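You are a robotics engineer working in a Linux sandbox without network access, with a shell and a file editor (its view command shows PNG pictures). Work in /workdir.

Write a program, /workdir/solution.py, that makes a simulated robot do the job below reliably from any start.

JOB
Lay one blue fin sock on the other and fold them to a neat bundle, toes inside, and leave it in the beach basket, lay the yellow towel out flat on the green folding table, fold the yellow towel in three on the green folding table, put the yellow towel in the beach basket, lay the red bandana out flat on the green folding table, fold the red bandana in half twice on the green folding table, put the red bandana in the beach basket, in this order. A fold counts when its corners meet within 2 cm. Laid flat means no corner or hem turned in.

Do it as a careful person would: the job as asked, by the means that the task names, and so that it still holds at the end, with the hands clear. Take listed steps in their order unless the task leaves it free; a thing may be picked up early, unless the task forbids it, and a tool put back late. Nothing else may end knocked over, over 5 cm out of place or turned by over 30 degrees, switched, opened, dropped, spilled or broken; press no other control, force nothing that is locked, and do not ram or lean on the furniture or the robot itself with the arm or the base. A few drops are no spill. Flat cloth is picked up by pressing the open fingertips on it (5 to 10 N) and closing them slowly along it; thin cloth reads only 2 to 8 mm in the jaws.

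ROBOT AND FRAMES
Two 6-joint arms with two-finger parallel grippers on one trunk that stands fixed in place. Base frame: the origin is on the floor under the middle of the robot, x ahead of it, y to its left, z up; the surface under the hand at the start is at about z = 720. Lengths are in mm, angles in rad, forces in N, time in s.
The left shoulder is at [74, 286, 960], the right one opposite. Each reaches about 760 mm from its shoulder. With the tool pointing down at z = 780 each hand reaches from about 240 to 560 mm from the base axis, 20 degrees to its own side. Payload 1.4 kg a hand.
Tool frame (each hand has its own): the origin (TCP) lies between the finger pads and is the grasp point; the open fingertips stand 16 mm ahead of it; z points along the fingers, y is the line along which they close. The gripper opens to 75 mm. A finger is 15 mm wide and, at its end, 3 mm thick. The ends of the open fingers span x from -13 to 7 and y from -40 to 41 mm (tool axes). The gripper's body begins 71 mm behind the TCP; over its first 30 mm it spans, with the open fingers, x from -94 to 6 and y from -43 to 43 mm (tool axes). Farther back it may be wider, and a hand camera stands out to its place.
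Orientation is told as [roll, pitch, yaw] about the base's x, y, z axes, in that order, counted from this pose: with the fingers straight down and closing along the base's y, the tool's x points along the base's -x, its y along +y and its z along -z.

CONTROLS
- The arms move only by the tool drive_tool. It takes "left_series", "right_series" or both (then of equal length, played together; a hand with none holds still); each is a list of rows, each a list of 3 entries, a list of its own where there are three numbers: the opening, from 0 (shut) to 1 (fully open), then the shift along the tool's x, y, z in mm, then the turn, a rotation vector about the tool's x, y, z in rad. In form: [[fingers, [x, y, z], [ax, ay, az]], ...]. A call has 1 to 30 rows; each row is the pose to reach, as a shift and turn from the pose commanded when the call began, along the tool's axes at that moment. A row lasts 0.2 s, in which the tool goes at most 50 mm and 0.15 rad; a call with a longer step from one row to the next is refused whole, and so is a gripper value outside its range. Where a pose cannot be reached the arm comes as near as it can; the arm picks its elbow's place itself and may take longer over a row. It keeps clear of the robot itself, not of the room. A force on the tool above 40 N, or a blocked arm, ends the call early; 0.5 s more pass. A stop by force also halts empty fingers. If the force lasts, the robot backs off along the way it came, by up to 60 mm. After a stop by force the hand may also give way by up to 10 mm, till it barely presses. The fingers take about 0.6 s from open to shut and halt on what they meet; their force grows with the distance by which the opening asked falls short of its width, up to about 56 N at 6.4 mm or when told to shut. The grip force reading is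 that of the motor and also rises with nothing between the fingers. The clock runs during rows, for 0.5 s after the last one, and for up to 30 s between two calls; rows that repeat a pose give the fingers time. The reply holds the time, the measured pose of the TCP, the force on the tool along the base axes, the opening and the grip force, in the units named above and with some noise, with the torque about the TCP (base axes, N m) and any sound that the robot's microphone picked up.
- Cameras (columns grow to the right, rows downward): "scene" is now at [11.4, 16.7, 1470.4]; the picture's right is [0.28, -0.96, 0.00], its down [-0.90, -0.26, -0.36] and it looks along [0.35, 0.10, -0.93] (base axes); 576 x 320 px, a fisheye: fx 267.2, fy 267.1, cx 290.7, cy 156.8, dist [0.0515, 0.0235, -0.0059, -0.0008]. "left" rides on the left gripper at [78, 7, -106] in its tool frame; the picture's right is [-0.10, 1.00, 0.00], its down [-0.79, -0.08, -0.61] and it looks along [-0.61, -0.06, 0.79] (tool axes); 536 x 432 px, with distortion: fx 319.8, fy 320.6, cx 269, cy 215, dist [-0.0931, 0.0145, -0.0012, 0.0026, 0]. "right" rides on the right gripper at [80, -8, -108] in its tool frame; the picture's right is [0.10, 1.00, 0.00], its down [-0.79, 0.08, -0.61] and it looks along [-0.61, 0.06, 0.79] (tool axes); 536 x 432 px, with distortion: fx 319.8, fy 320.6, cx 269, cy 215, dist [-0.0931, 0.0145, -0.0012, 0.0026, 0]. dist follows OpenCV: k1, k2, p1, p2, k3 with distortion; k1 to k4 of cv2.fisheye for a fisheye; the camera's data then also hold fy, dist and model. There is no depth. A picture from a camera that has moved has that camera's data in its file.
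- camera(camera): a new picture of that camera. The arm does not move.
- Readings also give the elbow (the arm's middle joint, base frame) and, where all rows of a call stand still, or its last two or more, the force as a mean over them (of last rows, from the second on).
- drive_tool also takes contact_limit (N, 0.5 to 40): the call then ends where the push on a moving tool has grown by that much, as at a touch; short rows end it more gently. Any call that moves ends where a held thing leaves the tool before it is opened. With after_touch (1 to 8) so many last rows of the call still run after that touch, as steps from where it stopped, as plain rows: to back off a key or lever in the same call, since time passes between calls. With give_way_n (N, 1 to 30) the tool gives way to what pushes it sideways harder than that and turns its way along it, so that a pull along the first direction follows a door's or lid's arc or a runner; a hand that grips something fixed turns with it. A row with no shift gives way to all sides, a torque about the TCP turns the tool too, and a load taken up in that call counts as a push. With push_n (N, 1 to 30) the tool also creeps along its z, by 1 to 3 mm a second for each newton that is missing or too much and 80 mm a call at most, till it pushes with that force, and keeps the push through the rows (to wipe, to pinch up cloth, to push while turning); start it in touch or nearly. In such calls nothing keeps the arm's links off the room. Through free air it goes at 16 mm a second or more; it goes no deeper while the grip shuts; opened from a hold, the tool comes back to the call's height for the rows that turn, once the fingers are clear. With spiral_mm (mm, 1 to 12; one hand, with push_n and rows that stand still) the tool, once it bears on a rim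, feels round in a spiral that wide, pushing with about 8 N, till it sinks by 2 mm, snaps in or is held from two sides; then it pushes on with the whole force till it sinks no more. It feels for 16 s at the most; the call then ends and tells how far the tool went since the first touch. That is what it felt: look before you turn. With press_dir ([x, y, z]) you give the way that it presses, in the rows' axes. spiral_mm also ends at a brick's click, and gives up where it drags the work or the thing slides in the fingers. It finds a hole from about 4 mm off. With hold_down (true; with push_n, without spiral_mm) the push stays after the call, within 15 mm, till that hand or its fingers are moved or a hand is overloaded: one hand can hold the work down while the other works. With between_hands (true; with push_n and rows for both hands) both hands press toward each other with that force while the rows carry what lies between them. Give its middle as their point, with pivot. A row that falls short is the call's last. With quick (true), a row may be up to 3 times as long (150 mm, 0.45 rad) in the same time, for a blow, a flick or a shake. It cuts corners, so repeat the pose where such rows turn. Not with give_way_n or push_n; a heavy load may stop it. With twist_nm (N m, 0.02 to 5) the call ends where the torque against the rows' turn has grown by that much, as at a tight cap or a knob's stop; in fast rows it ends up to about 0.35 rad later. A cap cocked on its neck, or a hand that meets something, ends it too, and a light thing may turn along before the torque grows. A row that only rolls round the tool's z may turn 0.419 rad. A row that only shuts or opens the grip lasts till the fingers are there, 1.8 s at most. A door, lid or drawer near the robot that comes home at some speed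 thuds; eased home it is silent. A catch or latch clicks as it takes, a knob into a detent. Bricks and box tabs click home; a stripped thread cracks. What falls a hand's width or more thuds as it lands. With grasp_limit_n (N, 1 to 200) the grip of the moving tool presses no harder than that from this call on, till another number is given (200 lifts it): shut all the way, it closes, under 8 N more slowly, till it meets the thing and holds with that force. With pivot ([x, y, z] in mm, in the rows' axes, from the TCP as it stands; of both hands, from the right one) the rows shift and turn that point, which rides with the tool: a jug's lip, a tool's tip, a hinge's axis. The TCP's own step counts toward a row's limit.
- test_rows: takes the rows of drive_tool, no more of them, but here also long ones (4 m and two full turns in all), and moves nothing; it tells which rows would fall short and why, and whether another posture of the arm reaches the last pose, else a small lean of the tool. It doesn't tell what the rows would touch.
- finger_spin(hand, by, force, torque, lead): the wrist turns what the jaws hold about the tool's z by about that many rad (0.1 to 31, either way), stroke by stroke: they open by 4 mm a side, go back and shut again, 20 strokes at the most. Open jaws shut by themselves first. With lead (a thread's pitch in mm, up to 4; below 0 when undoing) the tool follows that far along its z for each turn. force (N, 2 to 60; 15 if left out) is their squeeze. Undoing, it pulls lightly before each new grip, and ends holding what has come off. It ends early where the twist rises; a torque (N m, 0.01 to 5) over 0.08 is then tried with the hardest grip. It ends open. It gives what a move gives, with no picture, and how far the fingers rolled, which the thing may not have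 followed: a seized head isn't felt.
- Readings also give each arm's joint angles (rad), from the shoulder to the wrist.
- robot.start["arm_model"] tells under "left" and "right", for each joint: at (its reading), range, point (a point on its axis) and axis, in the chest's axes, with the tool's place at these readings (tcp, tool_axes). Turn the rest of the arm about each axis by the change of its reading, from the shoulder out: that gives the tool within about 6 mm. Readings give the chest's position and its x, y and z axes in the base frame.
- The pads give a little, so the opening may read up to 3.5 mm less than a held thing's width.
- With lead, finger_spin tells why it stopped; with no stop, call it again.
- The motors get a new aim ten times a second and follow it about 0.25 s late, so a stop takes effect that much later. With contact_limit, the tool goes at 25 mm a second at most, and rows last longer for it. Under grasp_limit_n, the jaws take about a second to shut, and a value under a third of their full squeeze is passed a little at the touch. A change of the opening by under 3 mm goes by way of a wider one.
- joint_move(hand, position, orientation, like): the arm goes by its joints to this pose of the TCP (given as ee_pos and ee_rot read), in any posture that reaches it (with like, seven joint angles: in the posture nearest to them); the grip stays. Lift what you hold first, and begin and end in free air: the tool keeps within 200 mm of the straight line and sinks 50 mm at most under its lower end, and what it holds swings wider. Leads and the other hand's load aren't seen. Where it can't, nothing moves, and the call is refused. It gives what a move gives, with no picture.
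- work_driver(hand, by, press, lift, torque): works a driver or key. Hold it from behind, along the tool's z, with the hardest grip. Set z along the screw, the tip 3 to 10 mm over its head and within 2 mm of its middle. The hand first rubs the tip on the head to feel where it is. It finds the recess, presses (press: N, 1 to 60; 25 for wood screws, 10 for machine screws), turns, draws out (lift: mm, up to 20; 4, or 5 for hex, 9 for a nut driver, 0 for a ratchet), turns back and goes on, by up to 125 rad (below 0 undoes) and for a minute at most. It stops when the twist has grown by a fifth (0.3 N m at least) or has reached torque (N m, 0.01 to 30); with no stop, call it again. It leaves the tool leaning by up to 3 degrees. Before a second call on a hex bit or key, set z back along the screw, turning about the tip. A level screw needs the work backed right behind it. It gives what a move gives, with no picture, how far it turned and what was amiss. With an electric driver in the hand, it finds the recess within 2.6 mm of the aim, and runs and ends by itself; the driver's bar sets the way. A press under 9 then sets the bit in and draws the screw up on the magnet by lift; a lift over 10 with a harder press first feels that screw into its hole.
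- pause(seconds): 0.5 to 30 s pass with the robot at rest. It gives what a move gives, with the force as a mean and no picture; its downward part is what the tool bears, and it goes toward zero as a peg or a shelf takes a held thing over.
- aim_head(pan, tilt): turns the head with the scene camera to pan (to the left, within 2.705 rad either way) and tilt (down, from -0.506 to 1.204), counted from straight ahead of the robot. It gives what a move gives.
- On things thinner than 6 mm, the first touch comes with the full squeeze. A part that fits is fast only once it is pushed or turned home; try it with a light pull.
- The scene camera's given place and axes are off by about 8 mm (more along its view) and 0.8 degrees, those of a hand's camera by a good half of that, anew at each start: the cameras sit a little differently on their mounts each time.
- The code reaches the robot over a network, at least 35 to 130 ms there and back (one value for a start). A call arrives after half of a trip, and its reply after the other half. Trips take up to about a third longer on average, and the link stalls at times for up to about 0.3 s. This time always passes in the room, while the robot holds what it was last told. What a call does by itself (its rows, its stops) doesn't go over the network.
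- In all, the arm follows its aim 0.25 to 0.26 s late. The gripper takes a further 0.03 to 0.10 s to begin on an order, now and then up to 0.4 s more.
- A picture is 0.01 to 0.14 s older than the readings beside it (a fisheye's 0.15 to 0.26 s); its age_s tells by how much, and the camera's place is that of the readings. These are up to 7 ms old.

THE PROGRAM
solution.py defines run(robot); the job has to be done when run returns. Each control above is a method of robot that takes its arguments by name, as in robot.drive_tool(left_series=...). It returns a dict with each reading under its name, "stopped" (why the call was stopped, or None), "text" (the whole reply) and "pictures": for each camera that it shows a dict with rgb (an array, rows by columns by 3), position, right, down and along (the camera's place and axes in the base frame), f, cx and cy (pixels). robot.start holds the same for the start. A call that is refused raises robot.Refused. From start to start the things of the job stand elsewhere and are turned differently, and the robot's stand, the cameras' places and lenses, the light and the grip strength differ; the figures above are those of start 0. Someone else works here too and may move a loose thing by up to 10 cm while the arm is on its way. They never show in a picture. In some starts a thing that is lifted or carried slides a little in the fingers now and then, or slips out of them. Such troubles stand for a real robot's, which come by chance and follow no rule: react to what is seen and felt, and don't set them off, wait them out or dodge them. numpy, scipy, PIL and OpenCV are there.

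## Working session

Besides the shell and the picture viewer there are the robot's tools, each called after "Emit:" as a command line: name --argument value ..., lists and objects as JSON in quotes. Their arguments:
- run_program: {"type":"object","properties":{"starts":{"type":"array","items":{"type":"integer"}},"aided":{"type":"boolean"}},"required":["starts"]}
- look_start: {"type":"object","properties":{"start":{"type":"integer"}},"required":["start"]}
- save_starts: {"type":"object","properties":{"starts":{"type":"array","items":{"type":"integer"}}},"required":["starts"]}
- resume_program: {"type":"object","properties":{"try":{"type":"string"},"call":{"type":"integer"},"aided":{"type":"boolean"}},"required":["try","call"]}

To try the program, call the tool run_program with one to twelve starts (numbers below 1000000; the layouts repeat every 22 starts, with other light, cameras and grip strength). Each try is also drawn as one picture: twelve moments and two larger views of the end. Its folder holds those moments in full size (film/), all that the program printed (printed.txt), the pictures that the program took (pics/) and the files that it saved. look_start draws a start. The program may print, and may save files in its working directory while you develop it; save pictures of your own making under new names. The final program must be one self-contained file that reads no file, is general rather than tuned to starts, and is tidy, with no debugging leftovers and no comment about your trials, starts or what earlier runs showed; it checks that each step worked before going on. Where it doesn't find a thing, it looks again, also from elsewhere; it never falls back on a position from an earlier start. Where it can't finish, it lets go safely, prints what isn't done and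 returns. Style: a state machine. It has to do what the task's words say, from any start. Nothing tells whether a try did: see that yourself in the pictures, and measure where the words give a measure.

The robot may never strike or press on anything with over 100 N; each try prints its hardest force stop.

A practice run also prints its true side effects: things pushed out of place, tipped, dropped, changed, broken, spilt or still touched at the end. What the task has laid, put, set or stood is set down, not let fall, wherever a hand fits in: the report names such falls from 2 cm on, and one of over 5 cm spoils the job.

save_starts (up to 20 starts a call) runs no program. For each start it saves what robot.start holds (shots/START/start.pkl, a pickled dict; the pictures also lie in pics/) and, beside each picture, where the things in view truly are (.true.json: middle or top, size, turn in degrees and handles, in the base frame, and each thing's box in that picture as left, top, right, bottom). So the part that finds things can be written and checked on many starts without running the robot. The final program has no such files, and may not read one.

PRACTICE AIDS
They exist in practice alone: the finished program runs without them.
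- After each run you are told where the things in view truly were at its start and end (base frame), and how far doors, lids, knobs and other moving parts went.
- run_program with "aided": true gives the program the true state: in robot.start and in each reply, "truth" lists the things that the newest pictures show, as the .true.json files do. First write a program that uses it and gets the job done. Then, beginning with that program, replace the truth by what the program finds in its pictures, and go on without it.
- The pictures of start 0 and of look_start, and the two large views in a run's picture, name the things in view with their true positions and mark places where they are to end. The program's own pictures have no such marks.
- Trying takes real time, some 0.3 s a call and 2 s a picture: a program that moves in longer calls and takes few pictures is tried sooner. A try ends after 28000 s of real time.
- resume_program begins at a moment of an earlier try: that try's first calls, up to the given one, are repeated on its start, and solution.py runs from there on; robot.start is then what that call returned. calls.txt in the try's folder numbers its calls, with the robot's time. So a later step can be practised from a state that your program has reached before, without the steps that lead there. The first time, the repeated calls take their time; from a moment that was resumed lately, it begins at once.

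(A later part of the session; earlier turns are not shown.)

View /workdir/tmp/a.png

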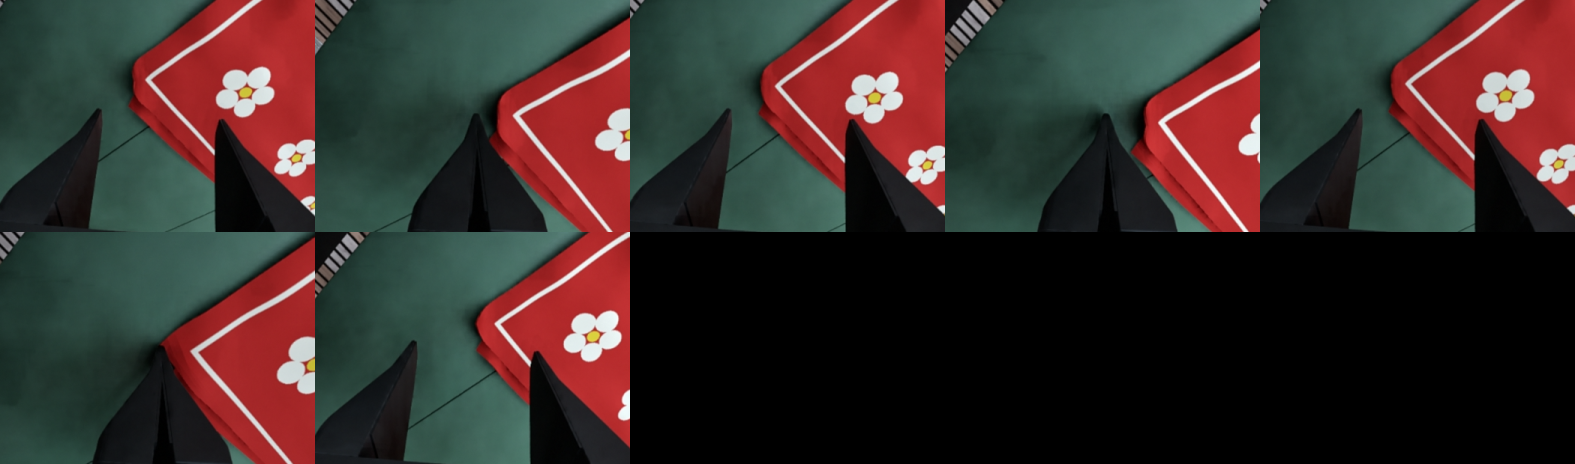

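```bash
cd /workdir && wc -l src/*.py dev/*.py && cat src/a_geometry.py src/b_vision.py
```

```text
   238 src/a_geometry.py
   246 src/b_vision.py
   229 src/c_rig.py
    98 src/d_calib.py
   161 src/e_plan.py
   236 src/f_bench.py
   100 src/g_cloth.py
    35 src/h_socks.py
   360 src/i_spread.py
    68 src/j_socks.py
    10 dev/build.py
    46 dev/cam.py
    44 dev/common.py
    72 dev/core.py
    10 dev/crop.py
    68 dev/debug.py
     8 dev/ed.py
    65 dev/exp1.py
    85 dev/exp10.py
    89 dev/exp11.py
    49 dev/exp2.py
    34 dev/exp3.py
    28 dev/exp4.py
    22 dev/exp5.py
    24 dev/exp6.py
    45 dev/exp7.py
    53 dev/exp8.py
    62 dev/exp9.py
    36 dev/off.py
    34 dev/probe1.py
    47 dev/probe2.py
  1789 dev/prog.py
    12 dev/rows.py
    14 dev/seq.py
    13 dev/sheet.py
     4 dev/tips.py
  4534 total
import copy
import itertools
import math

import cv2
import numpy as np
from scipy import ndimage, optimize
from scipy.spatial import cKDTree
from scipy.spatial.transform import Rotation
from debug import note, show, nearest, lowest  # dbg

TABLE_Z = 720.0
SHOULDER_Z = 960.0
JAW = 75.0
HANDS = ("left", "right")
SIDE = {"left": 1.0, "right": -1.0}
OTHER = {"left": "right", "right": "left"}
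ARM_BASE = {hand: np.array([60.0, 300.0 * SIDE[hand]]) for hand in HANDS}
UPPER_ARM, FOREARM, WRIST_LINK, ELBOW_CRANK = 264.0, 252.3, 74.0, 0.2403
WRIST_TO_TCP = np.array([44.1, 0.0, 166.4])
TCP_TO_TIP = np.array([4.0, 0.0, 16.0])
FINGERS_DOWN = np.diag([-1.0, 1.0, -1.0])
UP = np.array([0.0, 0.0, 1.0])
PLATE_FRONT = 152.0
MAX_TWIST = 1.85
JOINT_STIFFNESS = np.array([68e3, 68e3, 68e3, 16e3, 16e3, 16e3])

# A pose is an array: the fingertips' place, the tool's yaw, tilt and roll, and the jaws' gap.
X, Y, Z, YAW, TILT, ROLL, GAP = range(7)


class Setback(Exception):
    """A step did not work out; the state machine looks again and carries on from what it sees."""


# ---------------------------------------------------------------- geometry

def unit(v):
    v = np.asarray(v, float)
    return v / np.maximum(np.linalg.norm(v, axis=-1, keepdims=True), 1e-9)


def dist(a, b):
    return np.linalg.norm(np.asarray(a, float) - np.asarray(b, float), axis=-1)


def heading(v):
    return math.atan2(v[1], v[0])


def direction(angle):
    return np.array([math.cos(angle), math.sin(angle)])


def perp(v):
    v = np.asarray(v, float)
    return np.stack([-v[..., 1], v[..., 0]], -1)


def turned(v, angle):
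    return np.asarray(v, float) * math.cos(angle) + perp(v) * math.sin(angle)


def wrap(angle, period=2 * math.pi):
    return (angle + period / 2) % period - period / 2


def spin(rotvec):
    return cv2.Rodrigues(np.asarray(rotvec, float))[0]


# ---------------------------------------------------------------- arm model

def tool_axes(pose):
    """Axes of a tool whose fingers lean by the pose's tilt toward its yaw, and by its roll to the left of that."""
    return spin(pose[YAW] * UP) @ spin([pose[ROLL], -pose[TILT], 0.0]) @ FINGERS_DOWN


def tool_angles(axes):
    """The yaw, tilt and roll that give these axes."""
    lean = unit(axes[:2, 2]) * math.acos(np.clip(-axes[2, 2], -1, 1))
    yaw = heading((spin([*perp(lean), 0.0]) @ axes @ FINGERS_DOWN)[:, 0])
    return (yaw, *turned(lean, -yaw))


def solve_arm(hand, pose):
    """Joint angles (signed as on the right arm) for a pose, and the reach to spare in mm."""
    axes = tool_axes(pose)
    x, y, z = axes.T
    wrist = pose[:3] - axes @ (WRIST_TO_TCP + TCP_TO_TIP)
    q1 = heading(wrist[:2] - ARM_BASE[hand])
    out = np.array([math.cos(q1), math.sin(q1), 0.0])
    pitch = math.atan2(z @ out, z[2]) % (2 * math.pi)
    q5 = math.asin(max(-1.0, min(1.0, z[1] * out[0] - z[0] * out[1])))
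    hinge = out * math.cos(pitch) - UP * math.sin(pitch)
    q6 = math.atan2(-(hinge @ y), hinge @ x)
    r = math.hypot(*(wrist[:2] - ARM_BASE[hand])) - 20.0 - WRIST_LINK * math.sin(pitch)
    h = wrist[2] - SHOULDER_Z - WRIST_LINK * math.cos(pitch)
    span = math.hypot(r, h)
    cosine = (span**2 - UPPER_ARM**2 - FOREARM**2) / (2 * UPPER_ARM * FOREARM)
    bend = math.acos(max(-1.0, min(1.0, cosine)))
    q2 = math.atan2(r, h) - math.atan2(FOREARM * math.sin(bend), UPPER_ARM + FOREARM * math.cos(bend))
    q3 = bend + ELBOW_CRANK
    return np.array([q1, q2, q3, pitch - q2 - q3, q5, q6]), UPPER_ARM + FOREARM - span


def arm_frames(hand, q):
    """The chain shoulder, elbow, wrist pitch joint, wrist, TCP, and the tool's axes."""
    out = np.array([math.cos(q[0]), math.sin(q[0]), 0.0])
    across = np.array([-out[1], out[0], 0.0])

    def link(angle):
        return out * math.sin(angle) + UP * math.cos(angle)

    pitch = q[1] + q[2] + q[3]
    shoulder = np.array([*ARM_BASE[hand], SHOULDER_Z]) + 20.0 * out
    elbow = shoulder + UPPER_ARM * link(q[1])
    knuckle = elbow + FOREARM * link(q[1] + q[2] - ELBOW_CRANK)
    wrist = knuckle + WRIST_LINK * link(pitch)
    hinge = link(pitch + math.pi / 2)
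    z = link(pitch) * math.cos(q[4]) + across * math.sin(q[4])
    side = across * math.cos(q[4]) - link(pitch) * math.sin(q[4])
    x = hinge * math.cos(q[5]) + side * math.sin(q[5])
    y = side * math.cos(q[5]) - hinge * math.sin(q[5])
    axes = np.array([x, y, z]).T
    return np.array([shoulder, elbow, knuckle, wrist, wrist + axes @ WRIST_TO_TCP]), axes


# Balls (x, y, z, radius) in the tool frame that cover the fingers, the gripper and its camera.
TOOL_BALLS = np.array([[-8, 0, -20, 14], [-25, 0, -50, 28], [-82, 36, -88, 32], [-82, -36, -88, 32], [-20, 38, -80, 29],
                       [-20, -38, -80, 29], [-44, 0, -130, 34], [25, 0, -115, 14], [85, 0, -112, 26]], float)


def arm_balls(hand, q):
    """Balls (x, y, z, radius) that cover the arm; those of the tool come first."""
    chain, axes = arm_frames(hand, q)
    tool = np.column_stack([chain[4] + TOOL_BALLS[:, :3] @ axes.T, TOOL_BALLS[:, 3]])
    links = np.vstack([chain[3], np.linspace(chain[2], chain[1], 7), np.linspace(chain[1], chain[0], 7)[1:]])
    return np.vstack([tool, np.column_stack([links, [54, 74] + [66] * 5 + [72] * 7])])


def plate_gap(hand, q):
    """How far the hand and wrist keep from the plate that carries the arms."""
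    balls = arm_balls(hand, q)[1:len(TOOL_BALLS) + 2]
    plate = np.clip(balls[:, :3], [-100, -410, 0], [PLATE_FRONT, 410, 895])
    return (dist(balls[:, :3], plate) - np.minimum(balls[:, 3], 46)).min()


def within_reach(hand, pose, spare=12.0):
    """Whether the arm takes this pose clear of its joint stops, its own plate and the table."""
    q, left_over = solve_arm(hand, pose)
    if left_over < spare or not (abs(q[0]) < 2.3 and -1.2 < q[1] < 1.95 and q[2] < 2.92
                                 and abs(q[3]) < 1.42 and abs(q[4]) < 1.3 and abs(q[5]) < 1.95):
        return False
    balls = arm_balls(hand, q)[2:len(TOOL_BALLS)]
    return bool(plate_gap(hand, q) > 13 and (balls[:, 2] - balls[:, 3] > TABLE_Z + 8).all())


def balls_gap(a, b):
    """The least distance between two sets of balls, or between each two of two rows of such sets."""
    a, b = a[..., :, None, :], b[..., None, :, :]
    return (dist(a[..., :3], b[..., :3]) - a[..., 3] - b[..., 3]).min((-1, -2))


def pose_balls(hand, pose):
    return arm_balls(hand, solve_arm(hand, pose)[0])


def arms_gap(poses):
    """The distance between the two arms at these poses."""
    return balls_gap(*(pose_balls(hand, poses[hand]) for hand in HANDS))


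def outward(hand, xy):
    """The heading from the arm's base to a point."""
    return heading(np.asarray(xy[:2], float) - ARM_BASE[hand])


def stance(hand, xy, height, yaw=None, tilt=0.0, gap=0.0, max_tilt=2.1, min_tilt=-0.4, spare=16.0):
    """The pose at this height over the table that leans most nearly by tilt; None if there is none."""
    yaw = outward(hand, xy) if yaw is None else yaw
    leans = tilt + 0.1 * np.array(sorted(range(-12, 22), key=abs))
    for lean in leans[(leans <= max(max_tilt, tilt)) & (leans >= min(min_tilt, tilt))]:
        pose = np.array([xy[0], xy[1], TABLE_Z + height, yaw, lean, 0.0, gap])
        if within_reach(hand, pose, spare):
            return pose
    return None


def leaned(hand, pose, lean):
    """The pose with the fingers leaning further away from the arm's base."""
    pose = np.array(pose, float)
    pose[TILT:GAP] += lean * direction(outward(hand, pose) - pose[YAW])
    return pose


LEANS = 0.08 * np.array(sorted(range(-6, 28), key=abs))


def poise(hand, xy, height, yaw=None, lean=(0.0, 0.0), spare=16.0):
    """A pose for carrying, as near to this yaw and lean (base axes) as the arm allows; None if there is none."""
    bearing = outward(hand, xy)
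    twist = 0.0 if yaw is None else np.clip(yaw - bearing, -MAX_TWIST, MAX_TWIST)
    for yaw in bearing + np.linspace(twist, 0.0, 1 + int(abs(twist) / 0.2)):
        pose = np.array([xy[0], xy[1], TABLE_Z + height, yaw, *turned(lean, -yaw), 0.0])
        for more in LEANS:
            if within_reach(hand, leaned(hand, pose, more), spare):
                return leaned(hand, pose, more)
    return None


def pressing(hand, pose, force):
    """The pose to command so that the soft joints press the fingertips straight down where they stand in this one."""
    def tip_frame(q):
        chain, axes = arm_frames(hand, q)
        return chain[4] + axes @ TCP_TO_TIP, axes

    q = solve_arm(hand, pose)[0]
    levers = np.array([tip_frame(q + 1e-4 * step)[0][2] - tip_frame(q)[0][2] for step in np.eye(6)]) / 1e-4
    tip, axes = tip_frame(q - force * levers / JOINT_STIFFNESS)
    yaw, tilt, roll = tool_angles(axes)
    return np.array([*tip, pose[YAW] + wrap(yaw - pose[YAW]), tilt, roll, pose[GAP]])


def lean_of(pose):
    return turned(pose[TILT:GAP], pose[YAW])


def altered(pose, xy=None, height=None, gap=None, rise=0.0):
    pose = np.array(pose, float)
    if xy is not None:
        pose[:2] = xy
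    if height is not None:
        pose[Z] = TABLE_Z + height
    if gap is not None:
        pose[GAP] = gap
    pose[Z] += rise
    return pose
# ---------------------------------------------------------------- pictures

TABLE_COLOUR = np.array([0.68, 1.0, 0.85], np.float32)


def disc(radius):
    size = 2 * max(1, int(round(radius))) + 1
    return cv2.getStructuringElement(cv2.MORPH_ELLIPSE, (size, size))


def grown(mask, radius):
    return cv2.dilate(mask.astype(np.uint8), disc(radius)) > 0


def shrunk(mask, radius):
    return cv2.erode(mask.astype(np.uint8), disc(radius)) > 0


def pieces(mask, least):
    """The connected parts of a mask with at least so many pixels, largest first."""
    count, labels, stats, _ = cv2.connectedComponentsWithStats(mask.astype(np.uint8))
    order = sorted(range(1, count), key=lambda i: -stats[i, cv2.CC_STAT_AREA])
    return [labels == i for i in order if stats[i, cv2.CC_STAT_AREA] >= least]


def coloured(image, name):
    """Which pixels have this colour, in an image scaled so that the table shows as TABLE_COLOUR."""
    r, g, b = image[..., 0], image[..., 1], image[..., 2]
    if name == "green":
        return (g > 1.14 * r) & (g < 2.3 * r + 0.05) & (b < 1.03 * g) & (b > 0.62 * g) & (g > 0.22)
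    if name == "blue":
        return (b > 1.3 * g + 0.03) & (b > 1.8 * r + 0.05)
    if name == "yellow":
        return (r > 0.92 * g) & (r < 1.55 * g) & (b < 0.66 * g - 0.03) & (g > 0.25)
    if name == "red":
        return (r > 1.55 * g + 0.04) & (r > 1.6 * b + 0.04) & (b > 0.62 * g - 0.04)
    if name == "white":
        return (r > 0.9 * g) & (r > 0.9 * b) & (r > 0.85)
    if name == "tan":
        return (r > 1.0 * g) & (r < 1.8 * g) & (b < 0.75 * g) & (g > 0.1)
    return (image.max(-1) < 0.55) & (image.max(-1) - image.min(-1) < 0.09)


class View:
    """One picture with the model of the camera that took it."""

    def __init__(self, picture):
        self.rgb = np.ascontiguousarray(picture["rgb"], dtype=np.uint8)
        self.origin = np.array(picture["position"], float)
        self.axes = np.array([picture[k] for k in ("right", "down", "along")], float).T
        self.focal = np.array([picture["f"], picture.get("fy", picture["f"])], float)
        self.centre = np.array([picture["cx"], picture["cy"]], float)
        self.fisheye = picture.get("model") == "fisheye"
        self.lens = np.array(picture.get("dist", np.zeros(5)), float)
        self.image = None
        self.hidden = np.zeros(self.rgb.shape[:2], bool)

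    def balance(self, fallback):
        """Scales the colours by those of the table, and returns the table's colour."""
        rows, cols = np.mgrid[2:self.rgb.shape[0]:6, 2:self.rgb.shape[1]:6].reshape(2, -1)
        x, y = self.on_plane(np.column_stack([cols, rows]), TABLE_Z).T
        samples = self.rgb[rows, cols].astype(np.float32)
        r, g, b = samples.T
        table = ((g > 1.17 * r) & (g < 2.1 * r) & (b < 1.12 * g) & (b > 0.65 * g) & (g > 40)
                 & (x > 150) & (x < 850) & (abs(y) < 700))
        colour = np.median(samples[table], axis=0) if table.sum() > 120 else fallback
        self.image = self.rgb.astype(np.float32) * (TABLE_COLOUR / colour).astype(np.float32)
        return colour

    def remounted(self, mount):
        """This view with the camera shifted (mm) and turned (mrad) along its own axes."""
        view = copy.copy(self)
        view.origin = self.origin + self.axes @ mount[:3]
        view.axes = self.axes @ spin(mount[3:] / 1000)
        return view

    def pixels(self, points):
        """Where points of the base frame show; far outside the picture if they do not."""
        local = (np.asarray(points, float) - self.origin) @ self.axes
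        x, y, z = local[..., 0], local[..., 1], local[..., 2]
        k = self.lens
        if self.fisheye:
            r = np.maximum(np.hypot(x, y), 1e-9)
            t = np.arctan2(r, z)
            t2 = t * t
            scale = t * (1 + t2 * (k[0] + t2 * (k[1] + t2 * (k[2] + t2 * k[3])))) / r
            u, v, seen = x * scale, y * scale, t < 1.45
        else:
            depth = np.maximum(z, 1e-3)
            x, y = x / depth, y / depth
            r2 = np.minimum(x * x + y * y, 4.0)
            scale = 1 + r2 * (k[0] + r2 * (k[1] + r2 * k[4]))
            u = x * scale + 2 * k[2] * x * y + k[3] * (r2 + 2 * x * x)
            v = y * scale + k[2] * (r2 + 2 * y * y) + 2 * k[3] * x * y
            seen = r2 < 2.2
        return np.where(seen[..., None], np.stack([u, v], -1) * self.focal + self.centre, -1e4)

    def rays(self, pixels):
        pixels = np.asarray(pixels, float).reshape(-1, 1, 2)
        matrix = np.array([[self.focal[0], 0, self.centre[0]], [0, self.focal[1], self.centre[1]], [0, 0, 1]])
        undistort = cv2.fisheye.undistortPoints if self.fisheye else cv2.undistortPoints
        flat = undistort(pixels, matrix, self.lens).reshape(-1, 2)
        return np.column_stack([flat, np.ones(len(flat))]) @ self.axes.T

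    def on_plane(self, pixels, z):
        rays = self.rays(pixels)
        return self.origin[:2] + rays[:, :2] * ((z - self.origin[2]) / np.minimum(rays[:, 2:], -1e-3))


class Chart:
    """A view redrawn as seen from straight above: columns run along x, rows along y."""

    def __init__(self, view, low, high, step, height=3.0):
        self.low, self.step = np.array(low, float), step
        xs, ys = (np.arange(low[i], high[i], step) for i in range(2))
        self.grid = np.stack(np.meshgrid(xs, ys), -1)
        level = np.full(self.grid.shape[:2] + (1,), TABLE_Z + height)
        where = view.pixels(np.concatenate([self.grid, level], -1)).astype(np.float32)
        self.image = cv2.remap(view.image, where, None, cv2.INTER_LINEAR)
        self.seen = cv2.remap((~view.hidden).astype(np.float32), where, None, cv2.INTER_LINEAR) > 0.99

    def complete_with(self, other):
        fresh = other.seen & ~self.seen
        self.image[fresh] = other.image[fresh]
        self.seen |= fresh

    def mask(self, colour):
        return coloured(self.image, colour) & self.seen

    def cells(self, xy):
        return (np.asarray(xy, float) - self.low) / self.step

    def at(self, layer, xy):
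        """The values of a layer of this chart at points of the table."""
        cells = np.round(self.cells(xy)).astype(int)
        return layer[np.clip(cells[..., 1], 0, layer.shape[0] - 1), np.clip(cells[..., 0], 0, layer.shape[1] - 1)]

    def polygon(self, corners):
        layer = np.zeros(self.seen.shape, np.uint8)
        cv2.fillPoly(layer, [np.round(self.cells(corners)).astype(np.int32)], 1)
        return layer > 0

    def depth(self, mask):
        """How many mm each cell lies inside the mask."""
        return cv2.distanceTransform(mask.astype(np.uint8), cv2.DIST_L2, 5) * self.step

    def patches(self, colour, least, within=None):
        """The pieces of cloth of this colour, with their white pattern, from an area of least mm2 on."""
        allowed = self.seen if within is None else within
        mask = self.mask(colour) & allowed
        if colour != "blue":
            core = grown(shrunk(mask, 2 / self.step), 2 / self.step)
            mask = core | (self.mask("white") & allowed & grown(core, 26 / self.step))
            bridged = shrunk(grown(mask, 9 / self.step), 9 / self.step)
            mask |= bridged & ~self.mask("green") & self.seen
        mask = grown(shrunk(mask, 2 / self.step), 2 / self.step)
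        found = [ndimage.binary_fill_holes(part) for part in pieces(mask, least / self.step**2)]
        return [Patch(self, part) for part in found if (part & self.mask(colour)).sum() > 0.3 * part.sum()]


class Patch:
    """The outline of a thing on a chart: points counter-clockwise, 2 mm apart."""

    SPACING = 2.0

    def __init__(self, chart, mask):
        self.chart, self.mask = chart, mask
        self.area = mask.sum() * chart.step**2
        self.centre = chart.grid[mask].mean(0)
        contour = max(cv2.findContours(mask.astype(np.uint8), cv2.RETR_EXTERNAL, cv2.CHAIN_APPROX_NONE)[0], key=len)
        ring = contour[:, 0].astype(float)[::1 if cv2.contourArea(contour, True) > 0 else -1]
        ring = ndimage.gaussian_filter1d(chart.low + chart.step * ring, 1.0, axis=0, mode="wrap")
        ring = np.vstack([ring, ring[:1]])
        run = np.r_[0, np.cumsum(dist(ring[1:], ring[:-1]))]
        marks = np.linspace(0, run[-1], max(8, int(run[-1] / self.SPACING)), endpoint=False)
        ring = np.column_stack([np.interp(marks, run, ring[:, i]) for i in range(2)])
        self.normals = -perp(unit(np.roll(ring, -2, 0) - np.roll(ring, 2, 0)))
        self.outline = ring + 0.5 * chart.step * self.normals
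        self.real = chart.at(shrunk(chart.seen, 3 / chart.step + 1), self.outline)
        inner = (self.outline > chart.low + 4) & (self.outline < chart.grid[-1, -1] - 4)
        self.real &= inner.all(1)

    def farthest(self, way):
        return self.outline[np.argmax(self.outline @ way)]

    def corners(self, leg=34.0, widest=2.3):
        """The places where the outline comes to a point."""
        ring, count = self.outline, len(self.outline)
        k = int(leg / self.SPACING)
        before, after = unit(ring - np.roll(ring, k, 0)), unit(np.roll(ring, -k, 0) - ring)
        turn = np.arctan2((perp(before) * after).sum(1), (before * after).sum(1))
        peaks = (turn == ndimage.maximum_filter1d(turn, k, mode="wrap")) & (turn > math.pi - widest)
        peaks &= ndimage.minimum_filter1d(self.real, k, mode="wrap")
        return [Corner(*(ring[(i + way * np.arange(count // 2)) % count] for way in (1, -1)), k)
                for i in np.nonzero(peaks)[0] if count > 4 * k]


class Corner:
    """A point of an outline, with the two straight edges that leave it."""

    def __init__(self, onward, backward, k):
        self.edges, self.lengths, anchors, self.crook = [], [], [], 0.0
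        for side in (onward, backward):
            leg = side[3:k + 1]
            way = np.linalg.eigh(np.cov(leg.T))[1][:, 1]
            way = way * np.sign(way @ (leg[-1] - leg[0]))
            off = abs((side - leg.mean(0)) @ perp(way))
            strays = np.nonzero(off[k:] > 3 + 0.16 * np.arange(len(off) - k))[0]
            self.edges.append(way)
            self.lengths.append(Patch.SPACING * (k + strays[0] if len(strays) else len(side)))
            self.crook = max(self.crook, off[3:k + 1].max())
            anchors.append(leg.mean(0))
        self.angle = math.acos(np.clip(self.edges[0] @ self.edges[1], -1, 1))
        self.inward = unit(self.edges[0] + self.edges[1])
        normals = perp(self.edges)
        meet = np.linalg.lstsq(normals, (normals * anchors).sum(1), rcond=None)[0]
        self.blunt = float(dist(meet, onward[0]))
        self.point = meet if self.blunt < 7 else onward[0]

    def squareness(self):
        """How much this looks like one of the cloth's own corners lying free, from 0 to 1."""
        flaws = (self.angle - math.pi / 2) / 0.3, self.crook / 2.5, self.blunt / 9
        return math.exp(-0.5 * sum(flaw**2 for flaw in flaws))


class Rect:
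    """A rectangle on the table: its middle, the heading of its first side, and its two sizes."""

    def __init__(self, centre, angle, size):
        self.centre, self.angle, self.size = np.array(centre, float), angle, np.array(size, float)
        self.axes = np.array([direction(angle), perp(direction(angle))])

    @classmethod
    def around(cls, points):
        """The smallest rectangle round the points, its first side the one nearer to the x axis."""
        centre, size, degrees = cv2.minAreaRect(np.asarray(points, np.float32))
        quarter = round(degrees / 90)
        return cls(centre, math.radians(degrees - 90 * quarter), size[::-1] if quarter % 2 else size)

    def corners(self, margin=0.0):
        signs = np.array([[-1, -1], [1, -1], [1, 1], [-1, 1]])
        return self.centre + (signs * (self.size / 2 + margin)) @ self.axes

    def inside(self, xy):
        """How far points lie inside; negative outside."""
        return (self.size / 2 - abs((np.asarray(xy, float) - self.centre) @ self.axes.T)).min(-1)
```

```bash
cd /workdir && cat src/c_rig.py src/e_plan.py
```

```text
# ---------------------------------------------------------------- the robot

ROW_TIME = 0.2
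HEAD_TILT = 1.1
EMPTY = 0.35


class Slid(Setback):
    """A move was stopped because some cloth left the fingers, though they still hold some."""


def true_frame(hand, joints, errors):
    """The TCP and tool axes of an arm with these errors: six joint offsets (mrad), a base shift (mm)."""
    chain, axes = arm_frames(hand, joints + errors[:6] / 1000)
    return chain[4] + errors[6:], axes


class Arm:
    """What is known of one arm: its command, its readings and its calibration."""

    def __init__(self, hand, reply):
        self.hand = hand
        self.errors = np.zeros(9)
        self.anchored = False
        self.read(reply)
        self.resync()

    def read(self, reply):
        q = np.array(reply[self.hand + "_joint angles"], float)[[0, 1, 3, 4, 5, 6]]
        q[4] = math.pi / 2 - q[4]
        self.joints = q * np.where([1, 0, 0, 0, 1, 1], -SIDE[self.hand], 1.0)
        self.width = float(reply[self.hand + "_width"])
        self.force = np.array(reply[self.hand + "_force"], float)

    def frame(self):
        """The true TCP and tool axes, as far as they are known."""
        return true_frame(self.hand, self.joints, self.errors)

    def tip(self):
        tcp, axes = self.frame()
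        return tcp + axes @ TCP_TO_TIP

    def resync(self, gap=None):
        """Takes the measured pose for the commanded one."""
        chain, axes = arm_frames(self.hand, self.joints)
        self.sent = chain[4], axes
        self.pose = np.array([*self.tip(), *tool_angles(self.frame()[1]), self.width if gap is None else gap])
        self.pose[YAW] = self.joints[0] + wrap(self.pose[YAW] - self.joints[0])

    def joints_for(self, pose):
        return solve_arm(self.hand, pose - np.r_[self.errors[6:], np.zeros(4)])[0] - self.errors[:6] / 1000

    def command_for(self, pose):
        """The TCP and tool axes to command so that the hand truly takes this pose."""
        chain, axes = arm_frames(self.hand, self.joints_for(pose))
        return chain[4], axes

    def leaned_into_reach(self, pose):
        """The pose, tilted as little as is needed to keep the arm off its limits."""
        for change in sorted(np.arange(-0.6, 1.2, 0.02), key=abs):
            trial = leaned(self.hand, pose, change)
            q = self.joints_for(trial)
            if q[2] > ELBOW_CRANK + 0.3 and abs(q[3]) < 1.5 and plate_gap(self.hand, q) > 8:
                return trial
        raise Setback(f"the {self.hand} arm cannot reach {np.round(pose[:3])}")

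    def row_for(self, pose):
        (origin, start), (tcp, axes) = self.sent, self.command_for(pose)
        return [float(np.clip(pose[GAP] / JAW, 0, 1)), (start.T @ (tcp - origin)).tolist(),
                Rotation.from_matrix(start.T @ axes).as_rotvec().tolist()]


def hand_view(view, hand, joints, errors, mount):
    """A hand camera's view, put where an arm with these errors really holds it."""
    (read, read_axes), (true, true_axes) = arm_frames(hand, joints), true_frame(hand, joints, errors)
    view = view.remounted(mount)
    turn = true_axes @ read_axes.T
    view.origin, view.axes = true + turn @ (view.origin - read[4]), turn @ view.axes
    return view


class Rig:
    """Moves the arms by poses of the base frame and takes calibrated pictures."""

    def __init__(self, robot):
        self.robot = robot
        self.arms = {hand: Arm(hand, robot.start) for hand in HANDS}
        self.mounts = {name: np.zeros(6) for name in ("scene",) + HANDS}
        self.table_colours = {name: np.array([90.0, 132.0, 112.0]) for name in self.mounts}
        self.pan = None

    def pose(self, hand):
        return self.arms[hand].pose.copy()

    def read(self, reply):
        for arm in self.arms.values():
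            arm.read(reply)
        return reply

    def wait(self, seconds):
        self.read(self.robot.pause(seconds=seconds))

    def move(self, paths, speed=210.0, turn_rate=0.6, quick=False):
        """Takes the hands through their lists of poses together, starting and stopping gently."""
        if any(path is None or any(pose is None for pose in path) for path in paths.values()):
            raise Setback("a part of the way is out of reach")
        paths = {hand: np.atleast_2d(np.array(path, float)) for hand, path in paths.items()}
        legs = max(len(path) for path in paths.values())
        paths = {hand: np.vstack([self.pose(hand), path] + [path[-1]] * (legs - len(path)))
                 for hand, path in paths.items()}
        steps = np.array([np.diff(path, axis=0) for path in paths.values()])
        spans = np.maximum.reduce([np.linalg.norm(steps[..., :3], axis=-1) / speed,
                                   np.linalg.norm(steps[..., YAW:GAP], axis=-1) / turn_rate,
                                   abs(steps[..., GAP]) / min(speed, 110.0)]).max(0)
        clock = np.r_[0, np.cumsum(np.maximum(spans, 1e-3))]
        count = math.ceil(clock[-1] / ROW_TIME)
        limit = 3.0 if quick else 1.0
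        while True:
            pace = np.r_[0.5, np.ones(count - 1), 0.5] if count > 1 else np.ones(1)
            times = clock[-1] * np.cumsum(pace) / pace.sum()
            poses = {hand: [self.arms[hand].leaned_into_reach(np.array([np.interp(t, clock, c) for c in path.T]))
                            for t in times] for hand, path in paths.items()}
            excess = max(max(self.step_sizes(hand, poses[hand])) for hand in poses) / limit
            if excess < 1:
                break
            if count > 150:
                raise Setback("the way is not smooth enough to follow")
            count = math.ceil(count * min(excess, 1.5))
        for part in np.array_split(np.arange(len(times)), math.ceil(len(times) / 30)):
            try:
                self.play({hand: [poses[hand][i] for i in part] for hand in poses}, quick)
            except Slid:
                lags = sum(dist(np.array(poses[hand])[part, :3], self.pose(hand)[:3]) for hand in poses)
                rest = {hand: poses[hand][part[lags.argmin()]:] for hand in poses}
                return self.move(rest, speed, turn_rate, quick)

    def sweep(self, paths):
        """Takes the hands swiftly through their poses, one to a row wherever a row goes so far."""
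        steps = np.max([self.step_sizes(hand, path) for hand, path in paths.items()], axis=0)
        marks = np.concatenate([i + np.linspace(0, 1, math.ceil(step / 2.95) + 1)[1:] for i, step in enumerate(steps)])
        note("sweep", steps, level=2)  # dbg
        self.play({hand: list(np.transpose([np.interp(marks, range(len(path) + 1), column)
                                            for column in np.vstack([self.pose(hand), path]).T]))
                   for hand, path in paths.items()}, quick=True)

    def step_sizes(self, hand, poses):
        """The steps to and between these poses, as shares of what one row may take."""
        arm = self.arms[hand]
        frames = [arm.sent] + [arm.command_for(pose) for pose in poses]
        return [max(dist(a[0], b[0]) / 49.0, np.linalg.norm(cv2.Rodrigues(a[1].T @ b[1])[0]) / 0.14)
                for a, b in zip(frames, frames[1:])]

    def play(self, poses, quick=False):
        rows = {hand + "_series": [self.arms[hand].row_for(pose) for pose in poses[hand]] for hand in poses}
        try:
            reply = self.read(self.robot.drive_tool(**rows, **({"quick": True} if quick else {})))
        except self.robot.Refused as refusal:
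            raise Setback(f"a move was refused: {refusal}") from None
        trouble = reply["stopped"] or ("out of reach" if "out of reach" in reply["text"] else None)
        for hand, path in poses.items():
            arm = self.arms[hand]
            arm.pose, arm.sent = path[-1], arm.command_for(path[-1])
            if trouble:
                arm.resync(path[-1][GAP])
                arm.anchored = False
            note("   ", hand[0], np.round(path[-1], 2), "off", np.round(arm.tip() - path[-1][:3]), "F", arm.force, "w", arm.width, level=2)  # dbg
        if trouble and "left the tool" in trouble and all(self.arms[hand].width > EMPTY for hand in poses):
            raise Slid("the cloth slid in the fingers")
        if trouble:
            raise Setback(f"a move fell short: {trouble}")

    def anchor(self, hand):
        """Commands the present pose outright, since rows only ever count from the last command."""
        arm = self.arms[hand]
        if not arm.anchored:
            tcp, axes = arm.sent
            angles = Rotation.from_matrix(axes @ FINGERS_DOWN).as_euler("xyz")
            try:
                self.read(self.robot.joint_move(hand=hand, position=tcp.tolist(), orientation=angles.tolist()))
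                arm.anchored = True
            except self.robot.Refused:
                arm.resync(arm.pose[GAP])
            note("anchor", hand, arm.anchored, arm.tip() - arm.pose[:3])  # dbg

    def snapshot(self, camera):
        """A picture with the camera's place as the robot tells it."""
        view = View(self.robot.camera(camera=camera)["pictures"][camera])
        self.table_colours[camera] = view.balance(self.table_colours[camera])
        return view

    def look_from_head(self, pan=0.0):
        if pan != self.pan:
            self.read(self.robot.aim_head(pan=pan, tilt=HEAD_TILT))
            self.pan = pan
        self.wait(0.5)
        view = self.snapshot("scene").remounted(self.mounts["scene"])
        layer = np.zeros(view.hidden.shape, np.uint8)
        for hand, arm in self.arms.items():
            balls = arm_balls(hand, arm.joints + arm.errors[:6] / 1000) + np.r_[arm.errors[6:], 0]
            balls[:2, 3] += arm.width / 2
            for ball, (u, v) in zip(balls, view.pixels(balls[:, :3])):
                radius = 1.15 * view.focal[0] * min(ball[3], 46) / dist(ball[:3], view.origin)
                cv2.circle(layer, (int(u), int(v)), int(radius), 1, -1)
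        front = np.linspace([PLATE_FRONT + 4, -412, 895], [PLATE_FRONT + 4, 412, 895], 12)
        plate = view.pixels(np.vstack([front, front[::-1] - [200, 0, 0]]))
        cv2.fillPoly(layer, [plate[plate[:, 0] > -1e3].astype(np.int32)], 1)
        view.hidden = layer > 0
        return view

    def look_from_hand(self, hand):
        arm = self.arms[hand]
        view = hand_view(self.snapshot(hand), hand, arm.joints, arm.errors, self.mounts[hand])
        view.hidden = gripper_mask(view, *arm.frame(), arm.width)
        return view


def gripper_mask(view, tcp, axes, width):
    """The pixels of a hand camera's picture that show its own gripper."""
    layer = np.zeros(view.hidden.shape, np.uint8)
    finger = np.array([[9, -2, 18], [9, 6, 18], [-14, -2, 16], [-14, 12, 8], [-75, -2, -70],
                       [-75, 42, -70], [-12, 42, -70], [-12, -2, -70]], float)
    solids = [(finger + [0, width / 2, 0]) * [1, side, 1] for side in (-1, 1)]
    solids.append(np.array(list(itertools.product((-96, 6), (-56, 56), (-62, -75))), float))
    for solid in solids:
        corners = view.pixels(tcp + solid @ axes.T)
        cv2.fillConvexPoly(layer, cv2.convexHull(corners[corners[:, 0] > -1e3].astype(np.int32)), 1)
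    plain = np.any([coloured(view.image, name) for name in ("green", "blue", "yellow", "red")], axis=0)
    plain = grown(shrunk(plain | (view.image.min(-1) > 0.95), 2), 2)
    return grown((grown(layer, 14) & ~plain) | shrunk(layer, 35), 2)
# ---------------------------------------------------------------- planning grips

PINCH_TILT = 0.62
ARMS_APART = 14.0
HOVER = 60.0


class Spot:
    """A place to pinch: one finger comes down so deep inside the cloth's outline, the other just outside it."""

    CLEARANCE = 12.0

    def __init__(self, point, inward, depth, slack=0.55, pointed=False):
        self.point, self.inward, self.depth = np.array(point, float), unit(inward), depth
        self.slack, self.pointed = slack, pointed

    def pose(self, like, deeper=0.0):
        """The pinch's pose for a hand that is turned like this one."""
        closing = perp(direction(like[YAW]))
        closing *= np.sign(closing @ self.inward)
        gap = min(JAW, self.depth + deeper + self.CLEARANCE)
        return altered(like, self.point + (self.depth + deeper) * self.inward - gap / 2 * closing, gap=gap)

    def options(self, hand, tilts=(0.0,)):
        """The poses with which this hand can pinch here, each with its awkwardness, handiest first."""
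        if dist(self.point, ARM_BASE[hand]) > 670:
            return []
        bearing, found = outward(hand, self.point), []
        for step in range(24):
            off = abs(wrap(step * math.pi / 12, math.pi))
            twist = wrap(heading(perp(self.inward)) + step * math.pi / 12 - bearing)
            if off > self.slack or abs(twist) > MAX_TWIST:
                continue
            upright = self.pose([0, 0, TABLE_Z, bearing + twist, 0, 0, 0])
            for tilt in tilts:
                pose = stance(hand, upright[:2], 0, upright[YAW], tilt, upright[GAP], PINCH_TILT)
                if pose is not None and within_reach(hand, altered(pose, height=HOVER), 6.0):
                    found.append((1.0 * off**2 + 0.1 * abs(twist) + 0.5 * abs(pose[TILT]), pose))
        return sorted(found, key=lambda option: option[0])


class Grip:
    """How a hand is to pinch a spot, and by how much it is to turn before it lets go again."""

    def __init__(self, hand, spot, pose, cost, turn=0.0):
        self.hand, self.spot, self.pose, self.cost, self.turn = hand, spot, pose, cost, turn
        self.balls = np.array([pose_balls(hand, altered(pose, height=height)) for height in (0, HOVER)])


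def one_hand_grip(spot, hands=HANDS):
    """The handiest way to pinch a spot; None if it is out of reach."""
    grips = [Grip(hand, spot, pose, cost + dist(pose[:2], ARM_BASE[hand]) / 1000)
             for hand in hands for cost, pose in spot.options(hand)]
    return min(grips, key=lambda grip: grip.cost, default=None)


def two_hand_grips(first, second, finish):
    """The ways to pinch two spots at once, handiest first, each as {hand: Grip}.

    finish(left spot, right spot) tells where each hand is to let go and by how much it turns till then.
    """
    ranked = []
    for spots in ((first, second), (second, first)):
        sides = []
        for hand, spot, (end, turn) in zip(HANDS, spots, finish(*spots)):
            sides.append([Grip(hand, spot, pose, cost + 0.1 * abs(turn) + max(0.0, dist(end, ARM_BASE[hand]) - 520) / 200
                               + max(0.0, abs(pose[YAW] + turn - outward(hand, end)) - MAX_TWIST), turn)
                          for cost, pose in spot.options(hand, (0.0, 0.4, -0.3))])
        if sides:
            ranked += itertools.product(*sides)
    for left, right in sorted(ranked, key=lambda pair: pair[0].cost + pair[1].cost):
        if balls_gap(left.balls, right.balls).min() > ARMS_APART:
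            yield {"left": left, "right": right}


def carrying_options(hand, wishes):
    """The poses in which a hand can meet its wish (xy, height, yaw, lean), with their awkwardness."""
    xy, height, yaw, lean = wishes[hand]
    inward, onward = unit(wishes[OTHER[hand]][0] - xy), direction(outward(hand, xy))
    leans = (lean, lean + 0.35 * inward, lean + 0.45 * onward, lean + 0.9 * onward, lean + 0.5 * (inward + onward))
    poses = [poise(hand, xy, height, yaw + twist, trial) for twist in (0.0, -0.4, 0.4, -0.9, 0.9) for trial in leans]
    return [pose for pose in poses if pose is not None]


def passable(before, after):
    """Whether the arms keep clear of each other from one pair of poses to the next."""
    return all(arms_gap({hand: before[hand] + share * (after[hand] - before[hand]) for hand in HANDS}) > ARMS_APART - 5
               for share in (1.0, 0.5, 0.25, 0.75))


def clear_path(steps, start):
    """The paths {hand: poses} on which both hands follow a list of wishes {hand: (xy, height, yaw, lean)}."""
    pairs = [start] + [{hand: poise(hand, *wishes[hand]) for hand in HANDS} for wishes in steps]
    if any(pose is None for pair in pairs for pose in pair.values()):
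        raise Setback("a part of the way is out of reach")
    if not all(map(passable, pairs, pairs[1:])):
        pairs = dodging_path(steps, start)
    return {hand: [pair[hand] for pair in pairs[1:]] for hand in HANDS}


def dodging_path(steps, start, beam=6):
    """Pairs of poses that meet the wishes' places, the hands turning and leaning out of each other's way."""
    def strain(pose, yaw, lean):
        return (pose[YAW] - yaw)**2 + dist(lean_of(pose), lean)**2

    trails = [(0.0, [start])]
    for wishes in steps:
        options = [carrying_options(hand, wishes) for hand in HANDS]
        left, right = (np.array([pose_balls(hand, pose) for pose in poses]) for hand, poses in zip(HANDS, options))
        gaps = balls_gap(left[:, None], right[None])
        costs = np.array([cost + np.add.outer(*([strain(pose, *wishes[hand][2:])
                                                 + strain(pose, trail[-1][hand][YAW], lean_of(trail[-1][hand]))
                                                 for pose in poses] for hand, poses in zip(HANDS, options)))
                          for cost, trail in trails]) + np.clip(40 - gaps, 0, None) / 40
        longer = {}
        for t, i, j in zip(*np.unravel_index(np.argsort(costs, axis=None), costs.shape)):
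            pair = {"left": options[0][i], "right": options[1][j]}
            if len(longer) < beam and gaps[i, j] > ARMS_APART and (i, j) not in longer and passable(trails[t][1][-1], pair):
                longer[i, j] = costs[t, i, j], trails[t][1] + [pair]
        if not longer:
            raise Setback("the two hands cannot go this way together")
        trails = list(longer.values())
    return trails[0][1]


def swing_path(hand, start, goal, clearance, lead):
    """Poses from start to goal: up, round the arm's base and down; lead tells how far the swing runs ahead of the reach."""
    high, over = (altered(pose, rise=max(0.0, TABLE_Z + clearance - pose[Z])) for pose in (start, goal))
    first, last = (np.array([dist(pose[:2], ARM_BASE[hand]), outward(hand, pose), pose[Z],
                             wrap(pose[YAW] - outward(hand, pose)), *pose[TILT:]]) for pose in (high, over))
    midway = (first + last) / 2 + lead * (last - first) * [-0.5, 0.5, 0, 0, -0.5, -0.5, 0]
    marks = np.vstack([np.linspace(first, midway, 7), np.linspace(midway, last, 7)[1:]])
    poses = [np.array([*(ARM_BASE[hand] + radius * direction(bearing)), z, bearing + twist, *rest])
             for radius, bearing, z, twist, *rest in marks]
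    eased = [poise(hand, pose[:2], pose[Z] - TABLE_Z, pose[YAW], lean_of(pose), 6.0) for pose in poses]
    return [start] + [pose if ease is None else altered(ease, gap=pose[GAP]) for pose, ease in zip(poses, eased)] + [goal]


def plan_travel(starts, goals, clearance):
    """The moves, each as {hand: poses}, that take the hands to their goals together or in turn."""
    moving = [hand for hand in HANDS if abs(goals[hand] - starts[hand]).max() > 1e-3]
    best = (math.inf, [])
    for height in (clearance, 80.0):
        options = [[swing_path(hand, starts[hand], goals[hand], height, lead) for lead in (0, 1, -1)]
                   if hand in moving else [[starts[hand]]] for hand in HANDS]
        options = [[(path, np.array([pose_balls(hand, pose) for pose in path])) for path in paths]
                   for hand, paths in zip(HANDS, options)]
        for order in ([HANDS], [["left"], ["right"]], [["right"], ["left"]]):
            for (left_path, left), (right_path, right) in itertools.product(*options):
                if len(order) == 1:
                    gaps = balls_gap(left, right)
                else:
                    left_first = order[0] == ["left"]
                    gaps = np.r_[balls_gap(left, right[left_first - 1]), balls_gap(left[-left_first], right)]
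                risk = (np.clip(ARMS_APART + 15 - gaps, 0, None)**2).sum() + 300 * (height < clearance)
                if risk < best[0]:
                    paths = {"left": left_path[1:], "right": right_path[1:]}
                    best = risk, [{hand: paths[hand] for hand in group if hand in moving} for group in order]
        if best[0] < 300:
            break
    return [paths for paths in best[1] if paths]
```

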